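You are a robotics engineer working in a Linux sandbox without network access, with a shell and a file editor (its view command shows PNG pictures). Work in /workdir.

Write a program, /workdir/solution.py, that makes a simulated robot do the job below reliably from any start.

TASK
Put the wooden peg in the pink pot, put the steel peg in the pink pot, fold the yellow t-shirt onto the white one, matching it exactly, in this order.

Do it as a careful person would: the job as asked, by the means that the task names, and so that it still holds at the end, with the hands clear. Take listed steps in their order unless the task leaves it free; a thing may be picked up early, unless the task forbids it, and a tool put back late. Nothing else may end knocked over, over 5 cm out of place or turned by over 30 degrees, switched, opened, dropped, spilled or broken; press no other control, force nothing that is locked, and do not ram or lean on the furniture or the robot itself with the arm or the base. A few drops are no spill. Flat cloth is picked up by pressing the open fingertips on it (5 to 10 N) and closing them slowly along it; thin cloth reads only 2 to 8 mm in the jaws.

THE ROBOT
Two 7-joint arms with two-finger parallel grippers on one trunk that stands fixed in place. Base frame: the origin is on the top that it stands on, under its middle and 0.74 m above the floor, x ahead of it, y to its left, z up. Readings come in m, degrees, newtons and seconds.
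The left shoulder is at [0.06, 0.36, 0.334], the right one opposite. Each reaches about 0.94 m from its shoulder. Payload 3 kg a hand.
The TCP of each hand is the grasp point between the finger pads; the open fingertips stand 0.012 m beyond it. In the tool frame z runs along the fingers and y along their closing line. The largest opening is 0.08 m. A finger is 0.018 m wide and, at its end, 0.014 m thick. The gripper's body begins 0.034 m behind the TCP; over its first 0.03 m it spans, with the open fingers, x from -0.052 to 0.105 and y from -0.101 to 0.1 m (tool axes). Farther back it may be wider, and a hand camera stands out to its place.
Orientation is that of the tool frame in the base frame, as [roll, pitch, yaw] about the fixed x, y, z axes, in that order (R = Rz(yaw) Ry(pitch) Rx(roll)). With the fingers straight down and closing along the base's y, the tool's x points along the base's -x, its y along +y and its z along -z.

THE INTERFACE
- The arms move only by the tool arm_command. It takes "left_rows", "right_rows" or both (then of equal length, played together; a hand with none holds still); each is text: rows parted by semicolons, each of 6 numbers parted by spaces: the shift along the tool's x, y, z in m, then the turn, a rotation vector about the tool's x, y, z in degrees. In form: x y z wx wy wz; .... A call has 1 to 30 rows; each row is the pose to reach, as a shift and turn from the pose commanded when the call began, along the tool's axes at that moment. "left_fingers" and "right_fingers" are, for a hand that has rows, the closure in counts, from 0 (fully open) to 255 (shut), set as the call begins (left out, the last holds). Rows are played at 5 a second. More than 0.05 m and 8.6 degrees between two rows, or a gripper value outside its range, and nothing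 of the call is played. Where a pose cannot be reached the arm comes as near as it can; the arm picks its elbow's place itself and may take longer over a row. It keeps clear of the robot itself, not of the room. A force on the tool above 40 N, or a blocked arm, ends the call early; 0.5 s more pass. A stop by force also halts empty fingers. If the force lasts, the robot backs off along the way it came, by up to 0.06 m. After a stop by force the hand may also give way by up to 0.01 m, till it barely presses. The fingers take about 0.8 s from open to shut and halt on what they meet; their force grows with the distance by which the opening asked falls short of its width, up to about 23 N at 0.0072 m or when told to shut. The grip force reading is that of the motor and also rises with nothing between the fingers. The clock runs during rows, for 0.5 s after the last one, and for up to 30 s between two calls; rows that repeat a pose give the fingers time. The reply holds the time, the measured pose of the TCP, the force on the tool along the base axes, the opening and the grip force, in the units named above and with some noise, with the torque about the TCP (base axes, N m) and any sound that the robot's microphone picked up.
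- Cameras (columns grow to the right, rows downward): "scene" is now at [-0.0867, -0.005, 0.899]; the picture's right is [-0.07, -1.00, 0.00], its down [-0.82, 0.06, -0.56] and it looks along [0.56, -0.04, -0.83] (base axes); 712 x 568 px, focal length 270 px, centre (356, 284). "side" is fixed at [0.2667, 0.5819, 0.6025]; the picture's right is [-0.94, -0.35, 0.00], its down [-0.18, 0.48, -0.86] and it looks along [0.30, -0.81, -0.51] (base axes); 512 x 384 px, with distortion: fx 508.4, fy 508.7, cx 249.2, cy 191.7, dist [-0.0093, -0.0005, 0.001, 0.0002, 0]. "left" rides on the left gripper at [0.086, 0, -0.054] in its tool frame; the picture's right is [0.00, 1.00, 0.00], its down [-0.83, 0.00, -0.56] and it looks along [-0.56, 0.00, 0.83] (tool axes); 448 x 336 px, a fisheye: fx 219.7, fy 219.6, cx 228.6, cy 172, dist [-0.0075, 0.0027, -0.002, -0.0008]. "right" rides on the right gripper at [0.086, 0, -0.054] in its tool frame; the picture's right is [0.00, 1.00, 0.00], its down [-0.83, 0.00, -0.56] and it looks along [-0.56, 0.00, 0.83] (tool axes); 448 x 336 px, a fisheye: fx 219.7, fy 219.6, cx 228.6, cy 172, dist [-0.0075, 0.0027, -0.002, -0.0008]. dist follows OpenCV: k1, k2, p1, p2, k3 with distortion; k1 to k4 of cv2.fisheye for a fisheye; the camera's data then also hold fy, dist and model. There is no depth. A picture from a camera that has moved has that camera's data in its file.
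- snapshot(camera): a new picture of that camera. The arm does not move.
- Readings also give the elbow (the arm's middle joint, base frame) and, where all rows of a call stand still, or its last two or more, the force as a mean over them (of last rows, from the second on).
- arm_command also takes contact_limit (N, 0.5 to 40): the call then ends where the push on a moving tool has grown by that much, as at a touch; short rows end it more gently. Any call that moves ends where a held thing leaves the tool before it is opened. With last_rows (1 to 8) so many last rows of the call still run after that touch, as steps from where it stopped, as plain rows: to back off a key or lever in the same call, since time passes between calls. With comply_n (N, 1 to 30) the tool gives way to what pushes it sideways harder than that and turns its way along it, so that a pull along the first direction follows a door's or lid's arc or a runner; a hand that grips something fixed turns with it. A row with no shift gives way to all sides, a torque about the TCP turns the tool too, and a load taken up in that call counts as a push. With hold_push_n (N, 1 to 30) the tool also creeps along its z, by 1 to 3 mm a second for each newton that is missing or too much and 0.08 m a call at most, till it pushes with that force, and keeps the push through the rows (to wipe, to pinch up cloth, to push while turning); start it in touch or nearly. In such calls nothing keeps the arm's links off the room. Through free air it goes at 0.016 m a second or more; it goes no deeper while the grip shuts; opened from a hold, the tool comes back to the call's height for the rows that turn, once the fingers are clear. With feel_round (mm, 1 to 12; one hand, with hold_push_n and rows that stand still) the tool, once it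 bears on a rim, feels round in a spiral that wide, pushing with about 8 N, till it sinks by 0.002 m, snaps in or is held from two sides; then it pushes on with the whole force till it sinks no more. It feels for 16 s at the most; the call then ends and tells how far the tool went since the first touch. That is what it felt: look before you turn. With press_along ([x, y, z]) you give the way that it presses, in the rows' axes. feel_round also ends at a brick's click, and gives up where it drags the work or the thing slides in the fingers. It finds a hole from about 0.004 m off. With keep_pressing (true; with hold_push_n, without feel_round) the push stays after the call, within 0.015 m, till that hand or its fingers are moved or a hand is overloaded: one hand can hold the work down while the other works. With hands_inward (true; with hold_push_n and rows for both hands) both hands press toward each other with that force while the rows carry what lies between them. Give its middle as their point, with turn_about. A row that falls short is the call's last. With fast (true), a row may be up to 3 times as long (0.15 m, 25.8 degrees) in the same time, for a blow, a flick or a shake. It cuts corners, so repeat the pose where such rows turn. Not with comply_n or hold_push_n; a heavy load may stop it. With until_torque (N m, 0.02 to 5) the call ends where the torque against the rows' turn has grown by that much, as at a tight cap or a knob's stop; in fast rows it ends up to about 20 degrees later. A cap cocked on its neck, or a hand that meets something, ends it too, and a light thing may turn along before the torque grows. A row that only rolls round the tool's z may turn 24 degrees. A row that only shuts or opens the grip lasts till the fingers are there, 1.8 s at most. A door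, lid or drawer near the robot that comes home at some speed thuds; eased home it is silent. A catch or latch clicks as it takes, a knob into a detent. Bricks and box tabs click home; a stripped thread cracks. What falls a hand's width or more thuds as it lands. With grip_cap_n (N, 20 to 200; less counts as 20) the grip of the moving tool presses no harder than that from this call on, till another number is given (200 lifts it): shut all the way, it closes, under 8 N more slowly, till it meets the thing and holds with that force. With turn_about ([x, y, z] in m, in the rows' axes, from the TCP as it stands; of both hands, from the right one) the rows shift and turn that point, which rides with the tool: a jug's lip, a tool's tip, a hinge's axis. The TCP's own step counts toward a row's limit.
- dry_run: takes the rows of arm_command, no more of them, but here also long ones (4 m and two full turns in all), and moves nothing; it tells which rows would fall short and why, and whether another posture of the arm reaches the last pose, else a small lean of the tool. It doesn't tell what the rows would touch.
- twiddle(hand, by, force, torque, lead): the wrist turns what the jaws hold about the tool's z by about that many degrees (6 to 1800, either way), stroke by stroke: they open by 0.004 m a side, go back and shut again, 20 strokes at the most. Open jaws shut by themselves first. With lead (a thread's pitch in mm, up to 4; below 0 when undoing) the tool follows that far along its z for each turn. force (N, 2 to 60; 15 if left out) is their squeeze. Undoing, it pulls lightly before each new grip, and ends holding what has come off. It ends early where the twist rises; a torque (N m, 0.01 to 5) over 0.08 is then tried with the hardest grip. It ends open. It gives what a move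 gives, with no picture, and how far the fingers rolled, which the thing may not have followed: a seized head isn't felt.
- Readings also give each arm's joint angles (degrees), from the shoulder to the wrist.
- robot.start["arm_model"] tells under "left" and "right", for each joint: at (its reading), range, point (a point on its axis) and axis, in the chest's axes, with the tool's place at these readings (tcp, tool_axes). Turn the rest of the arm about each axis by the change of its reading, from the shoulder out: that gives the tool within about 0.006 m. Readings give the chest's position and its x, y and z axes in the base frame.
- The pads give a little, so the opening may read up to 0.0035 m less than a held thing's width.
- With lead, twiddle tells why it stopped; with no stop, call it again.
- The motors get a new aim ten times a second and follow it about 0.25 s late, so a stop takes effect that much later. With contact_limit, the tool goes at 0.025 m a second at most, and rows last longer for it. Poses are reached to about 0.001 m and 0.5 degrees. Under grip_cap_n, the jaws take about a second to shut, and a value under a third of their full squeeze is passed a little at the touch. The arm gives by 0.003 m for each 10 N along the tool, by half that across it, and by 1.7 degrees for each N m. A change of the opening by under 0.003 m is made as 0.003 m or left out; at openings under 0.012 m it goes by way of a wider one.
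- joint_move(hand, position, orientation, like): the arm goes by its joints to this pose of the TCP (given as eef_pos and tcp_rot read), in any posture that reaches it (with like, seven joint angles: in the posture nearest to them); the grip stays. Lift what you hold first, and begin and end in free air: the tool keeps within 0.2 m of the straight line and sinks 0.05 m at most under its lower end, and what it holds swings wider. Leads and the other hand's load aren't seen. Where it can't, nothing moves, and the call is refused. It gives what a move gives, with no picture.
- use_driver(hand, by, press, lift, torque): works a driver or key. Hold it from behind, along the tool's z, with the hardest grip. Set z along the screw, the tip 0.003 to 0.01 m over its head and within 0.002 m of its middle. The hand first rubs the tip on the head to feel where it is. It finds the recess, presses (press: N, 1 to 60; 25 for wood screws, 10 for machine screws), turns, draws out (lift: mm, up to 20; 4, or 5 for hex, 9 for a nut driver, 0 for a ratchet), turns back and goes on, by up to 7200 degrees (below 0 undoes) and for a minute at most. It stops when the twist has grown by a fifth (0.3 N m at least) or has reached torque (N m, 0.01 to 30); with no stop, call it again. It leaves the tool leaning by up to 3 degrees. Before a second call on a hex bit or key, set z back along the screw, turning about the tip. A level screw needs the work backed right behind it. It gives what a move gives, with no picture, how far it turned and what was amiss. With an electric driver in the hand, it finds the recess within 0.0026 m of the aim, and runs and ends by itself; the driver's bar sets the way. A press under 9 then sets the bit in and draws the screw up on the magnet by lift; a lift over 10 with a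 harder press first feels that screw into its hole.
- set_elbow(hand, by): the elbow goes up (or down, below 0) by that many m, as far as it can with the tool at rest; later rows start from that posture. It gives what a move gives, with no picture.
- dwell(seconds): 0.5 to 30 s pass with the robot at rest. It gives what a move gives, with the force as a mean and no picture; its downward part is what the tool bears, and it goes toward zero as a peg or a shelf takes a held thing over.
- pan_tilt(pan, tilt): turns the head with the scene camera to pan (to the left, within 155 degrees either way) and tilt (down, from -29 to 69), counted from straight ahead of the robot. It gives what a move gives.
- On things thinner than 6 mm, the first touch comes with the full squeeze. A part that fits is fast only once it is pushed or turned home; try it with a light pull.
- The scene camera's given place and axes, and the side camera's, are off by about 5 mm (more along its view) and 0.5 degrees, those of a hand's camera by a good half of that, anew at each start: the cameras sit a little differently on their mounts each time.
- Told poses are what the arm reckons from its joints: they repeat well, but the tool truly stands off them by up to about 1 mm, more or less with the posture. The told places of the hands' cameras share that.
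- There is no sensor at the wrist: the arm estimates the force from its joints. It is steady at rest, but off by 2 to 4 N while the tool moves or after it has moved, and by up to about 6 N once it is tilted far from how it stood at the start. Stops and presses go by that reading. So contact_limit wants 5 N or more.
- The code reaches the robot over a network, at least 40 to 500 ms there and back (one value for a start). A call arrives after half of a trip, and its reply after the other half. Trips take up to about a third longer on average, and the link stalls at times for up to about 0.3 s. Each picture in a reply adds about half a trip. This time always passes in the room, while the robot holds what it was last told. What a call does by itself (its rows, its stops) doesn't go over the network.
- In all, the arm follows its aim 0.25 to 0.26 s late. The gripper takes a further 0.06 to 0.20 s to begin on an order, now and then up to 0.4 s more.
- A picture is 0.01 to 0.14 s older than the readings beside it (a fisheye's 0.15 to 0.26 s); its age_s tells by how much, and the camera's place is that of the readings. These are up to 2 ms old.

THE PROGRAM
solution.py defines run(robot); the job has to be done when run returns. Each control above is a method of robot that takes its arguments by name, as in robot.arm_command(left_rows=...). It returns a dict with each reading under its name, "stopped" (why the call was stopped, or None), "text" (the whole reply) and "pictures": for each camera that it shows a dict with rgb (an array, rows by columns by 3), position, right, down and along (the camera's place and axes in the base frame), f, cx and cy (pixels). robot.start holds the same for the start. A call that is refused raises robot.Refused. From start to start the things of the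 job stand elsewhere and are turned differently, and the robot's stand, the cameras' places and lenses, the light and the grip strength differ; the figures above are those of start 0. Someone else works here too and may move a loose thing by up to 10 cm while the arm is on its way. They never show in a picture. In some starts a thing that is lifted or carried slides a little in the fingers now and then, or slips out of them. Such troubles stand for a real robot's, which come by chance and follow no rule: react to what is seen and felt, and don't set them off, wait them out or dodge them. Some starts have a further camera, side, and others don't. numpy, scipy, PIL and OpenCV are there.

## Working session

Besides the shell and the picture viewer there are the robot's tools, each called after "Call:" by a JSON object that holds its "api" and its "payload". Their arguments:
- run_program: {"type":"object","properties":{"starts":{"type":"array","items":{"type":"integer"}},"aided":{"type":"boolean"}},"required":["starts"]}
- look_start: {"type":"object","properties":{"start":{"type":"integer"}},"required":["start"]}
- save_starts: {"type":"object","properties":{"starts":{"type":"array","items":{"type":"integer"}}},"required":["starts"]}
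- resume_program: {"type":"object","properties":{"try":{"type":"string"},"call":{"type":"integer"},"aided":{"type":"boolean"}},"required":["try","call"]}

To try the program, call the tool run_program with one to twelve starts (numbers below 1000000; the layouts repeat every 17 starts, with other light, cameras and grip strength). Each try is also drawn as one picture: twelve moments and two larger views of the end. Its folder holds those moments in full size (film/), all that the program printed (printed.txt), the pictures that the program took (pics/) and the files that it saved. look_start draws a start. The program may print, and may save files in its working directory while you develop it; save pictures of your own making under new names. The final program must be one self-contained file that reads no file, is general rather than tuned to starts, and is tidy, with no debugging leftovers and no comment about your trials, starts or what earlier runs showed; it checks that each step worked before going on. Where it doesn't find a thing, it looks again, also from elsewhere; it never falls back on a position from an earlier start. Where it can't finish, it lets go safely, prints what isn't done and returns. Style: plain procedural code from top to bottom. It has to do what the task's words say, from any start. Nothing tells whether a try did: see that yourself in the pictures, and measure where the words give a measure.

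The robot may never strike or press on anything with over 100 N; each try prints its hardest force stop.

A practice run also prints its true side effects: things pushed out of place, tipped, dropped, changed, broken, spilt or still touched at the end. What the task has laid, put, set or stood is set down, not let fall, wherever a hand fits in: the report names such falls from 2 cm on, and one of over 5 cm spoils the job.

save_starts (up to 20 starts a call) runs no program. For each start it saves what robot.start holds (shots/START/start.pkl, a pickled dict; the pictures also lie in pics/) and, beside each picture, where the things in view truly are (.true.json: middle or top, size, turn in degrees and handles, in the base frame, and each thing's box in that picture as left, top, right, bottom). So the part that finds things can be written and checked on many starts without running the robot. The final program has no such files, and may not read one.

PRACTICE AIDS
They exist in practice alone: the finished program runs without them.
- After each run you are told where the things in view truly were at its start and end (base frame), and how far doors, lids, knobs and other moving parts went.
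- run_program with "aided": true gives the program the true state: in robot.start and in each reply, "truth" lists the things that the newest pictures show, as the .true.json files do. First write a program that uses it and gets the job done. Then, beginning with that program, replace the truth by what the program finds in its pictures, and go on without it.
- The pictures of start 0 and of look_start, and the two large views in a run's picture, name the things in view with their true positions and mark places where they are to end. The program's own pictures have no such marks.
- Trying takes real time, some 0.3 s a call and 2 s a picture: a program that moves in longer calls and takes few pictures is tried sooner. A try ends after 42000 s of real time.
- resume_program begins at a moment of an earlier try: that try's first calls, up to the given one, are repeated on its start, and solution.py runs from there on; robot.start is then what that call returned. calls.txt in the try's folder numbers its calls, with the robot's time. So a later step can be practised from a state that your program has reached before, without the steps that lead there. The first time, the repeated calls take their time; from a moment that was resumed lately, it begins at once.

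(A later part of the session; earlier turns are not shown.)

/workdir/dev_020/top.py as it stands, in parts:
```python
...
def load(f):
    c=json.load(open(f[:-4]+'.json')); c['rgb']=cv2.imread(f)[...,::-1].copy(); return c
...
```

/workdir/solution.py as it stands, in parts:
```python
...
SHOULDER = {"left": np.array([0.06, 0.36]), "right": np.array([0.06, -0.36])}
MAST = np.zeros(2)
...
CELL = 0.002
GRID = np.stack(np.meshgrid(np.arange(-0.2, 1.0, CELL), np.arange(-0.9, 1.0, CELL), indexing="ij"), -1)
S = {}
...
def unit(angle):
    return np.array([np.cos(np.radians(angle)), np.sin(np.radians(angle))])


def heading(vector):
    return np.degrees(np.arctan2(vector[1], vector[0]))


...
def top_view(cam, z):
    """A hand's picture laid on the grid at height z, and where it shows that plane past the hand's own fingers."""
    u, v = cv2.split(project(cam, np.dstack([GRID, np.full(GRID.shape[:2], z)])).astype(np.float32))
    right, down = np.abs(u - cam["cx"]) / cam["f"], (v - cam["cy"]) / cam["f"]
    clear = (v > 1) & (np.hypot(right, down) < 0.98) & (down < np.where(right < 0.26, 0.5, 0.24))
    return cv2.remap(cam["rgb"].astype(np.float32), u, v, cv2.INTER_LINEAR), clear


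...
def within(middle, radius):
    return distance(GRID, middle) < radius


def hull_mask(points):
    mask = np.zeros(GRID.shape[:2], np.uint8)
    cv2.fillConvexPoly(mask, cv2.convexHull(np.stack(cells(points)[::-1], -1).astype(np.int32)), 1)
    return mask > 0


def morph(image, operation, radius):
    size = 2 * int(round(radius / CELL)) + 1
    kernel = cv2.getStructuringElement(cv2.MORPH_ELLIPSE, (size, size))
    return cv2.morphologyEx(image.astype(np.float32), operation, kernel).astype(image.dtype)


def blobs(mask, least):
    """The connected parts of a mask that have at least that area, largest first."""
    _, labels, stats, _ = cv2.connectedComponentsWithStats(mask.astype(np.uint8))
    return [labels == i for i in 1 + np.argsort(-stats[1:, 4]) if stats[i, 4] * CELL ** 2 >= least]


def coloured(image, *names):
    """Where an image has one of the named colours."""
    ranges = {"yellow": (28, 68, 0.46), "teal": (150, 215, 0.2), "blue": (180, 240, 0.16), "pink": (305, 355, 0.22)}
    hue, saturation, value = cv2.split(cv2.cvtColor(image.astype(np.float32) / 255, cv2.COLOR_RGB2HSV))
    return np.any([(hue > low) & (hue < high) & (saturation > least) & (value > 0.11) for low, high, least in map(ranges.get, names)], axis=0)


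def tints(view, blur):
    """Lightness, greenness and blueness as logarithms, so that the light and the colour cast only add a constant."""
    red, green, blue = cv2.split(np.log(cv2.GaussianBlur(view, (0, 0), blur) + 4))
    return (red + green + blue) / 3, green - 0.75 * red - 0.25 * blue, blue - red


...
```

View /workdir/v/m.png

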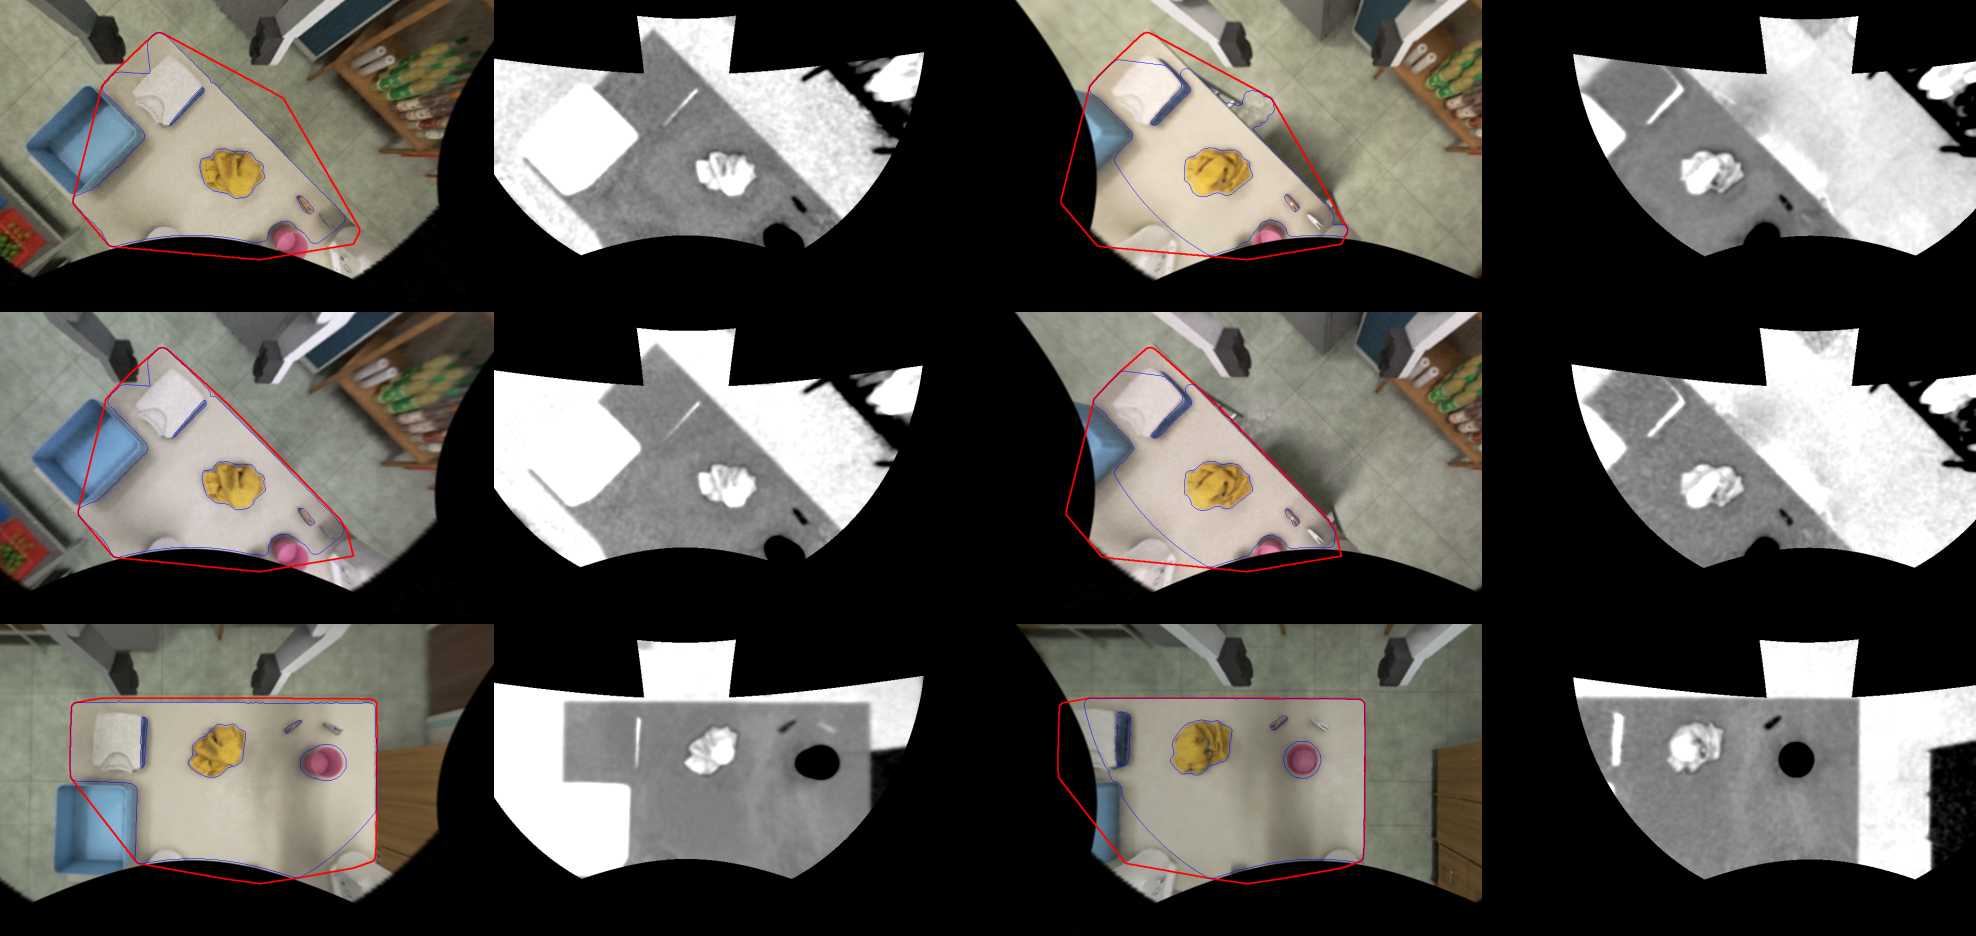

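```bash
cd /workdir; cat > dev/t21.py <<'E'
import sys,pickle,glob,json,os; sys.path[:0]=['/workdir','/workdir/dev']
os.chdir('/tmp')
import solution as M
from solution import *
from multiprocessing import Pool
cv2.setNumThreads(1)
M.say=lambda *a:None
old=M.find_table
def new(cams, shirt):
    ring = morph(shirt["mask"], cv2.MORPH_DILATE, 0.07) & ~morph(shirt["mask"], cv2.MORPH_DILATE, 0.03)
    top, floor = np.zeros((2, *GRID.shape[:2]), bool)
    for cam in cams:
        view, clear = top_view(cam, 0.0)
        if (ring & clear).sum() > 500:
            light, green, blue = (tint - np.median(tint[ring & clear]) for tint in tints(view, 2.5))
            top |= clear & (np.abs(green) < 0.028) & (np.abs(blue) < 0.16) & (light > -0.7)
            floor |= clear & (green > 0.035) & ~coloured(view, "blue", "yellow")
    top = top & ~floor | shirt["mask"]
    return hull_mask(np.vstack([GRID[blobs(morph(top, cv2.MORPH_OPEN, 0.024), 0)[0]], MAST, *SHOULDER.values()]))
def job(r):
    fs=sorted(glob.glob(f'{r}/shot*.pkl'))[:2]
    if len(fs)<2 or not fs[0].endswith('001_left.pkl') or not fs[1].endswith('002_right.pkl'): return
    cams=[pickle.load(open(f,'rb'))['cam'] for f in fs]
    if min(c['position'][2] for c in cams)<0.5: return
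    S["near"] = within(np.array([0.3, 0]), 0.65)
    sh=next(filter(None,map(find_shirt,cams)),None)
    if not sh: return
    a,b=old(cams,sh),new(cams,sh)
    k=int(r.split('start')[1])%17
    d=unit(-45 if k==15 else 0)
    far=lambda m:[round(float((GRID[m&(np.abs(GRID@unit(heading(d)+90)-t)<0.01)]@d).max()),3) for t in ((0.1,0.4,0.65) if k==15 else (-0.3,0.1,0.55))]
    v=top_view(cams[0],0)[0][...,::-1].astype(np.uint8).copy()
    for m,c in ((a,(0,0,255)),(b,(255,0,0))): cv2.drawContours(v,cv2.findContours(m.astype(np.uint8),1,1)[0],-1,c,2)
    return r.split('/')[-1],k,(a&~b).sum()*CELL**2,far(a),far(b),v[::-2,::-2].copy()
if __name__=='__main__':
    res=[x for x in Pool(4).map(job,sorted(glob.glob('/workdir/runs/0[012]*_start*'))) if x]
    print(len(res))
    res.sort(key=lambda x:-x[2])
    for x in res[:10]: print(x[:5])
    for j in (3,4):
        for k in range(17):
            f=np.array([x[j] for x in res if x[1]==k]); print('old' if j==3 else 'new',k,len(f),np.median(f,0).round(3),(f.max(0)-np.median(f,0)).round(3),(f.min(0)-np.median(f,0)).round(3))
    ims=[x[5] for x in res[:12]]
    cv2.imwrite('/workdir/v/m.png',np.vstack([np.hstack(ims[i:i+4]) for i in range(0,12,4)]))
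E
python3 dev/t21.py
```

```text
63
('025_start253', 15, np.float64(0.075932), [0.434, 0.498, 0.424], [0.359, 0.359, 0.359])
('012_start117', 15, np.float64(0.0295), [0.387, 0.416, 0.386], [0.365, 0.368, 0.363])
('021_start210', 6, np.float64(0.018595999999999998), [0.72, 0.72, 0.714], [0.706, 0.704, 0.702])
('014_start117', 15, np.float64(0.018344), [0.378, 0.393, 0.375], [0.365, 0.366, 0.362])
('025_start241', 3, np.float64(0.015732), [0.712, 0.714, 0.714], [0.698, 0.7, 0.7])
('021_start209', 5, np.float64(0.014596), [0.722, 0.724, 0.722], [0.714, 0.712, 0.71])
('025_start245', 7, np.float64(0.012879999999999999), [0.708, 0.706, 0.706], [0.704, 0.704, 0.704])
('023_start227', 6, np.float64(0.011188), [0.71, 0.71, 0.708], [0.702, 0.702, 0.7])
('021_start213', 9, np.float64(0.0096), [0.71, 0.708, 0.706], [0.704, 0.7, 0.696])
('018_start151', 15, np.float64(0.009415999999999999), [0.369, 0.379, 0.368], [0.361, 0.362, 0.361])
old 0 4 [0.708 0.708 0.706] [0.004 0.002 0.002] [-0.002 -0.002 -0.002]
old 1 6 [0.71  0.709 0.706] [0.002 0.003 0.004] [-0.004 -0.001 -0.002]
old 2 4 [0.707 0.707 0.705] [0.005 0.003 0.001] [-0.003 -0.001 -0.001]
old 3 4 [0.709 0.711 0.712] [0.003 0.003 0.002] [-0.001 -0.001 -0.004]
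old 4 3 [0.71  0.712 0.712] [0. 0. 0.] [-0.004 -0.004 -0.002]
old 5 5 [0.71  0.71  0.708] [0.012 0.014 0.014] [-0.002 -0.002 -0.002]
old 6 4 [0.712 0.71  0.709] [0.008 0.01  0.005] [-0.006 -0.002 -0.001]
old 7 2 [0.709 0.708 0.708] [0.001 0.002 0.002] [-0.001 -0.002 -0.002]
old 8 4 [0.713 0.715 0.714] [0.003 0.001 0.002] [-0.003 -0.001  0.   ]
old 9 4 [0.71  0.711 0.71 ] [0.002 0.003 0.006] [-0.002 -0.003 -0.004]
old 10 3 [0.706 0.704 0.702] [0.    0.002 0.   ] [-0.004  0.     0.   ]
old 11 3 [0.708 0.71  0.708] [0.006 0.004 0.004] [-0.004 -0.004 -0.004]
old 12 4 [0.708 0.709 0.71 ] [0.002 0.003 0.002] [-0.002 -0.001 -0.004]
old 13 2 [0.709 0.71  0.711] [0.001 0.002 0.003] [-0.001 -0.002 -0.003]
old 14 4 [0.709 0.708 0.705] [0.005 0.004 0.005] [-0.003 -0.002 -0.003]
old 15 6 [0.374 0.386 0.372] [0.06  0.112 0.052] [-0.011 -0.018 -0.009]
old 16 1 [0.716 0.716 0.716] [0. 0. 0.] [0. 0. 0.]
new 0 4 [0.707 0.706 0.703] [0.003 0.002 0.003] [-0.001 -0.004 -0.005]
new 1 6 [0.707 0.706 0.704] [0.005 0.004 0.004] [-0.005 -0.004 -0.004]
new 2 4 [0.704 0.704 0.704] [0.002 0.002 0.002] [0. 0. 0.]
new 3 4 [0.706 0.708 0.707] [0.002 0.002 0.001] [-0.008 -0.008 -0.007]
new 4 3 [0.706 0.708 0.706] [0.002 0.002 0.006] [-0.004 -0.002  0.   ]
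new 5 5 [0.71  0.708 0.708] [0.004 0.004 0.006] [-0.002  0.    -0.002]
new 6 4 [0.704 0.704 0.702] [0.01  0.006 0.002] [-0.002 -0.002 -0.002]
new 7 2 [0.707 0.707 0.707] [0.003 0.003 0.003] [-0.003 -0.003 -0.003]
new 8 4 [0.711 0.713 0.712] [0.003 0.001 0.002] [-0.001 -0.001 -0.002]
new 9 4 [0.708 0.708 0.706] [0.004 0.006 0.008] [-0.004 -0.008 -0.01 ]
new 10 3 [0.704 0.704 0.702] [0. 0. 0.] [-0.006 -0.002  0.   ]
new 11 3 [0.708 0.708 0.706] [0.004 0.004 0.006] [-0.004 -0.004 -0.002]
new 12 4 [0.703 0.702 0.702] [0.005 0.006 0.008] [-0.001 -0.002 -0.004]
new 13 2 [0.706 0.707 0.706] [0.    0.001 0.   ] [ 0.    -0.001  0.   ]
new 14 4 [0.707 0.707 0.704] [0.001 0.001 0.004] [-0.003 -0.003 -0.002]
new 15 6 [0.362 0.362 0.361] [0.004 0.006 0.002] [-0.004 -0.003 -0.003]
new 16 1 [0.71  0.712 0.712] [0. 0. 0.] [0. 0. 0.]
```

View /workdir/v/m.png

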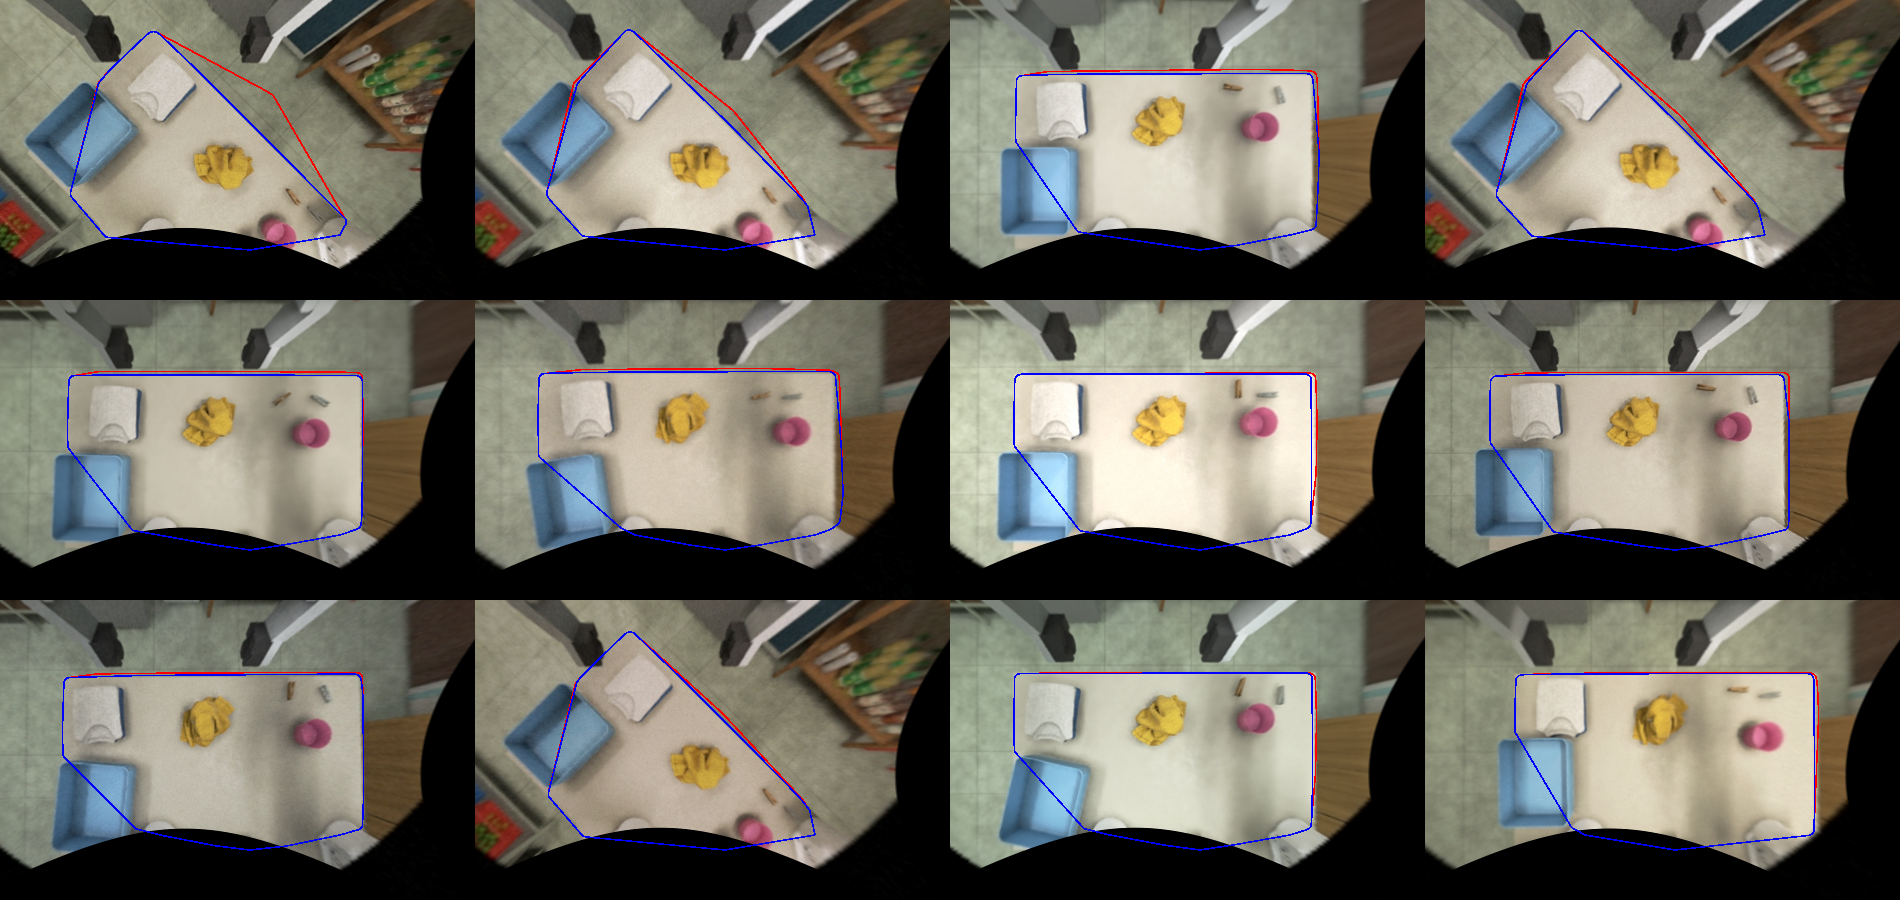

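```bash
cd /workdir; ls; wc -l dev/*.py | tail -50; cat dev/a_base.py
```

```text
dev
dev_015
dev_017
dev_020
dev_021
pics
runs
shots
solution.py
start0
v
    49 dev/fake.py
    22 dev/fake2.py
    16 dev/fin.py
    12 dev/hang.py
    16 dev/hem.py
    11 dev/hem2.py
    12 dev/hf.py
    21 dev/hv.py
    63 dev/k1.py
    40 dev/k2.py
    49 dev/k3.py
    19 dev/lay.py
     9 dev/lg.py
    15 dev/mont.py
   150 dev/mot.py
    85 dev/see.py
   119 dev/see2.py
    18 dev/seq.py
    15 dev/side.py
    16 dev/sq.py
    15 dev/sv.py
     9 dev/t1.py
    23 dev/t10.py
    22 dev/t11.py
    13 dev/t12.py
    19 dev/t13.py
    20 dev/t14.py
     2 dev/t15.py
    43 dev/t16.py
    39 dev/t17.py
    29 dev/t18.py
    22 dev/t19.py
    10 dev/t2.py
    22 dev/t20.py
    44 dev/t21.py
    23 dev/t3.py
    15 dev/t4.py
    18 dev/t5.py
    14 dev/t6.py
    35 dev/t7.py
    30 dev/t8.py
    29 dev/t9.py
    27 dev/tk.py
    21 dev/tk2.py
    25 dev/top.py
    35 dev/x1.py
    81 dev/x2.py
    29 dev/x3.py
    57 dev/z_debug.py
  3932 total
"""Puts two pegs in a pot, then folds a t-shirt and lays it on a pile of folded ones.

A hand's pose is [x, y, z, yaw, pitch, roll] in the base frame: fingers down, closing along yaw + 90,
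the fingertips leaning toward yaw by pitch and to its left by roll. Lengths are in m, angles in degrees.
"""
import cv2
import numpy as np
from scipy import ndimage
from scipy.spatial.transform import Rotation

HANDS = ("left", "right")
SIDE = {"left": 1, "right": -1}
SHOULDER = {"left": np.array([0.06, 0.36]), "right": np.array([0.06, -0.36])}
MAST = np.zeros(2)
CAMERA = np.array([0.086, 0, -0.054])
WRIST = 0.21
TIP = 0.012

POT_RADIUS, POT_TOP = 0.055, 0.051
PEG_SIZE = np.array([0.072, 0.017, 0.016])
PILE_SIZE, PILE_TOP = np.array([0.229, 0.189]), 0.042
PILE_OUTLINE = [(0.108, 0), (0.103, 0.07), (0.09, 0.083), (0, 0.088), (-0.083, 0.09), (-0.094, 0.06), (-0.104, 0.042), (-0.097, 0)]
SHIRT_LENGTH, SHIRT_WIDTH, SLEEVE_SPAN = 0.425, 0.312, 0.452
SHIRT_OUTLINE = [(0, 0.159), (0.255, 0.161), (0.26, 0.195), (0.32, 0.196), (0.378, 0.167), (0.43, 0.05), (0.417, 0)]
FLAW_LIMITS = np.array([0.0008, 0.0006, 0.0045, 0.0017])
HEM_GRIP = 0.142
PACKET_GRIP = 0.071

CELL = 0.002
GRID = np.stack(np.meshgrid(np.arange(-0.2, 1.0, CELL), np.arange(-0.9, 1.0, CELL), indexing="ij"), -1)

S = {}


# ---------------------------------------------------------------- geometry

def other(hand):
    return HANDS[1 - HANDS.index(hand)]


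def unit(angle):
    return np.array([np.cos(np.radians(angle)), np.sin(np.radians(angle))])


def heading(vector):
    return np.degrees(np.arctan2(vector[1], vector[0]))


def wrap(angle, period=360.0):
    return (angle + period / 2) % period - period / 2


def distance(a, b):
    return np.linalg.norm(np.asarray(a)[..., :2] - np.asarray(b)[..., :2], axis=-1)


def local(points, origin, angle):
    """Points as (along, to the left of) a heading."""
    return (points - origin) @ np.array([unit(angle), unit(angle + 90)]).T


def placed(points, origin, angle):
    return origin + np.asarray(points, float) @ np.array([unit(angle), unit(angle + 90)])


def mirrored(points):
    return [(s, side * t) for s, t in points for side in (1, -1)]


def span(points, axis, at, half=0.006):
    """Least and greatest of one coordinate, among the points whose other one is nearest to a value."""
    off = np.abs(points[:, 1 - axis] - at)
    values = points[off < off.min() + half, axis]
    return np.array([values.min(), values.max()])


def box_of(points, angle, search):
    """The tightest rectangle near a heading: middle, heading, [length, width]."""
    boxes = [(a, *np.percentile(local(points, 0, a), [1.5, 98.5], axis=0)) for a in angle + np.arange(-search, search + 1.0)]
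    angle, low, high = min(boxes, key=lambda box: np.prod(box[2] - box[1]))
    return placed((low + high) / 2, 0, angle), angle, (high - low) / 0.97


def axes(pose):
    return Rotation.from_euler("ZYX", [pose[3], -pose[4], pose[5]], degrees=True).as_matrix() @ np.diag([-1.0, 1.0, -1.0])


def lean(yaw, toward, angle):
    """Pitch and roll that lean the fingertips toward a heading."""
    return angle * unit(toward - yaw)


def eased(poses, nearest=0.345):
    """The hands' poses, leaned so that no wrist is too near its shoulder or too far from it. Close hands give way together."""
    leaned = {h: np.array(pose, float) for h, pose in poses.items()}
    for hand, pose in poses.items():
        wrist = distance(pose[:3] - WRIST * axes(pose)[:, 2], SHOULDER[hand])
        excess = wrist - np.clip(wrist, nearest, 0.76 - max(0, pose[2] - 0.15) ** 2)
        angle = np.degrees(np.arcsin(np.clip(excess / WRIST, -0.45, 0.6)))
        for h in poses:
            if h == hand or excess < 0 and distance(poses[h], pose) < 0.2:
                leaned[h][4:] += lean(poses[h][3], heading(pose[:2] - SHOULDER[hand]), angle)
    return leaned


def wound(hand, yaw, place):
    """The yaw plus the whole turns that bring the last joint nearest to the middle of its range."""
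    middle = heading(place[:2] - SHOULDER[hand]) - SIDE[hand] * 45
    return middle + wrap(yaw - middle)


def twist_cost(hand, yaw, place):
    """By how much the last joint would pass the safe part of its range."""
    return max(0, abs(yaw - heading(place[:2] - SHOULDER[hand]) + SIDE[hand] * 45) - 143)


def outward_yaws(across):
    return {"left": across - 180, "right": across}


def pair(middle, across, half, z, tilt=0):
    """Both hands side by side, cameras outward; across is the heading from the right hand to the left."""
    return eased({h: [*(middle + SIDE[h] * half * unit(across)), z, yaw, *lean(yaw, across - 90, tilt)] for h, yaw in outward_yaws(across).items()})


def camera_pose(hand, place, height, yaw):
    """The pose, at about that yaw, in which the hand's camera looks down on a place with the wrist clear of the robot."""
    def crowding(turn):
        wrist = place + 0.135 * unit(yaw + turn)
        return max(0, 0.26 - distance(wrist, SHOULDER[other(hand)]), 0.22 - distance(wrist, MAST)) + 1e-4 * abs(turn)

    pose = np.array([*place, height, wound(hand, yaw + min(range(-180, 180, 15), key=crowding), place), -21, 0])
    pose[:3] -= axes(pose) @ CAMERA
    return eased({hand: pose})[hand]


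# ---------------------------------------------------------------- moving

def measured(hand):
    reply = S["reply"]
    turn = Rotation.from_euler("xyz", reply[hand + "_tcp_rot"], degrees=True).as_matrix() @ np.diag([-1.0, 1.0, -1.0])
    yaw, pitch, roll = Rotation.from_matrix(turn).as_euler("ZYX", degrees=True)
    place = np.array(reply[hand + "_eef_pos"], float)
    near = heading(place[:2] - SHOULDER[hand]) + SIDE[hand] * reply[hand + "_joint angles"][6]
    return np.array([*place, near + wrap(yaw - near), -pitch, roll])


def jaws(hand):
    return S["reply"][hand + "_gripper_width"]


def note(reply):
    """Keeps the reply; a hand that stopped or fell short goes on from where it is."""
    S["reply"] = reply
    trace(reply)  # DEBUG
    for hand in HANDS:
        now = measured(hand)
        off = np.abs(now - S["aim"][hand])
        slack = 3 if now[2] < 0.09 else 1
        if reply.get("stopped") and hand in S["moving"] or off[:3].max() > 0.004 * slack or off[3:].max() > 1.8 * slack:
            say("   resync", hand, (now - S["aim"][hand]).round(3), reply.get("stopped"), remarks(reply))
            S["aim"][hand] = now


def between(hand, a, b, part, swing):
    """The pose part of the way from a to b; with swing, on an arc about the shoulder."""
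    pose = a + (b - a) * part
    if swing:
        first, last = heading(a[:2] - SHOULDER[hand]), heading(b[:2] - SHOULDER[hand])
        radius = distance(a, SHOULDER[hand]) * (1 - part) + distance(b, SHOULDER[hand]) * part
        pose[:2] = SHOULDER[hand] + unit(first + part * wrap(last - first)) * radius
    return pose


def rows_to(legs, speed=0.22, after=None, swing=False):
    """Rows of poses, five a second, through the legs; rows and legs are lists of {hand: pose}."""
    rows = list(after or [])
    for leg in legs:
        start = rows[-1] if rows else S["aim"]
        at = lambda part: {h: between(h, start[h], np.array(leg[h], float), part, swing) for h in leg}
        steps = 10 * np.diff([list(at(part).values()) for part in np.linspace(0, 1, 11)], axis=0)
        seconds = max(0.2, np.linalg.norm(steps[..., :3], axis=-1).max() / speed, np.linalg.norm(steps[..., 3:], axis=-1).max() / 38)
        count = int(np.ceil(seconds * 5 - 1e-6))
        rows += [at(k / count) for k in range(1, count + 1)]
    return rows


def rows_in_place(hands, count, shift=None):
    """Rows that give the jaws time, with a small shift in the first two."""
    return [{h: S["aim"][h] + [*(shift[h] * min(1, k / 2) if shift else np.zeros(3)), 0, 0, 0] + [0, 0, 0.0003 * (1 - k % 2), 0, 0, 0] for h in hands}
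            for k in range(1, count + 1)]


def as_arguments(rows):
    """Rows as the robot takes them: text, in the axes of each tool as it stands."""
    arguments = {}
    for hand in rows[0]:
        origin, back = S["aim"][hand], axes(S["aim"][hand]).T
        steps = [(*back @ (row[hand] - origin)[:3], *Rotation.from_matrix(back @ axes(row[hand])).as_rotvec(degrees=True)) for row in rows]
        arguments[hand + "_rows"] = "; ".join("%.5f %.5f %.5f %.3f %.3f %.3f" % step for step in steps)
    return arguments


def in_reach(legs):
    """Whether the arms can follow the legs without meeting each other or their limits."""
    reply = S["robot"].dry_run(**as_arguments(rows_to(legs, 0.245)[:30]))
    say("   dry", reply["text"][:150])
    return "fall short" not in reply["text"]


def play(rows, opening=None, **options):
    """Plays rows in as few calls as may be. False if the robot stopped them."""
    S["moving"] = list(rows[0])
    while rows:
        count = min(30, len(rows))
        while count > 1 and any(abs(row[h][3] - S["aim"][h][3]) > 165 for row in rows[:count] for h in row):
            count -= 1
        fingers = {hand + "_fingers": int(round(255 * (1 - opening / 0.08))) for hand in rows[0] if opening is not None}
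        reply = S["robot"].arm_command(**as_arguments(rows[:count]), **fingers, **options)
        end = rows[count - 1]
        S["aim"].update(end)
        note(reply)
        if reply["stopped"]:
            return False
        rows = rows[count:]
        if rows and any(S["aim"][h] is not end[h] for h in end):
            rows = rows_to(rows[:1]) + rows[1:]
    return True


def move(legs, opening=None, speed=0.22, **options):
    return play(rows_to(legs, speed), opening, **options)


def shifted(hands, shift, up):
    return {h: S["aim"][h] + [*shift, up, 0, 0, 0] for h in hands}


def arrived(goals):
    return all(np.linalg.norm(measured(h)[:3] - pose[:3]) < 0.01 for h, pose in goals.items())


def unwind(hand, pose):
    """Goes to a pose by the joints, into the plain posture that has the elbow over the line from shoulder to wrist."""
    wrist = (pose[:3] - WRIST * axes(pose)[:, 2])[:2] - SHOULDER[hand]
    upper, elbow, lower = (np.interp(np.linalg.norm(wrist), [0.33, 0.76], ends) for ends in ((-12, 50), (166, 75), (27, 60)))
    like = [-SIDE[hand] * heading(wrist), upper, 0, elbow, 0, lower, np.clip(SIDE[hand] * (pose[3] - heading(wrist)), -205, 115)]
    turn = Rotation.from_matrix(axes(pose)).as_euler("xyz", degrees=True)
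    try:
        reply = S["robot"].joint_move(hand=hand, position=pose[:3].tolist(), orientation=turn.tolist(), like=np.array(like).tolist())
    except S["robot"].Refused:
        say("   refused", hand, pose, __import__("sys").exc_info()[1])
        return
    say("   unwind", hand, S["reply"][hand + "_joint angles"], reply[hand + "_joint angles"])
    S["aim"][hand], S["moving"] = pose, [hand]
    note(reply)


def travel(goals, opening=None, askew=32):
    """Through free air. Arms that are in each other's way go in turn; high up, an elbow that swung aside is set straight."""
    goals = {h: np.array(pose, float) for h, pose in goals.items()}
    play(rows_to([goals], swing=True), opening)
    for again in (False, True):
        for hand in sorted(goals, key=SIDE.get):
            there = arrived({hand: goals[hand]})
            if min(goals[hand][2], S["aim"][hand][2]) > 0.165 and (not there or not again and abs(S["reply"][hand + "_joint angles"][2]) > askew):
                unwind(hand, goals[hand])
            if not arrived({hand: goals[hand]}):
                play(rows_to([{hand: goals[hand]}], swing=True), opening)
    return arrived(goals)


def parked(hand, work=None):
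    """A pose ahead of the hand's shoulder, or farther out if the other hand works near that shoulder."""
    outward = 25 if work is not None and distance(work, SHOULDER[hand]) < 0.32 else -5
    return np.array([*SHOULDER[hand] + 0.42 * unit(SIDE[hand] * outward), 0.3, S["aim"][hand][3], 0, 0])


def snap(camera):
    return keep(camera, S["robot"].snapshot(camera=camera))["pictures"][camera]


def look(hand, place, height, yaw):
    """A picture from over a place, with the other arm out of the way."""
    if distance(S["aim"]["left"], S["aim"]["right"]) < 0.2:
        travel({other(hand): parked(other(hand), place)})
    travel({hand: camera_pose(hand, place, height, yaw), other(hand): parked(other(hand), place)}, 0.08)
    S["last look"] = snap(hand)
    return S["last look"]
```

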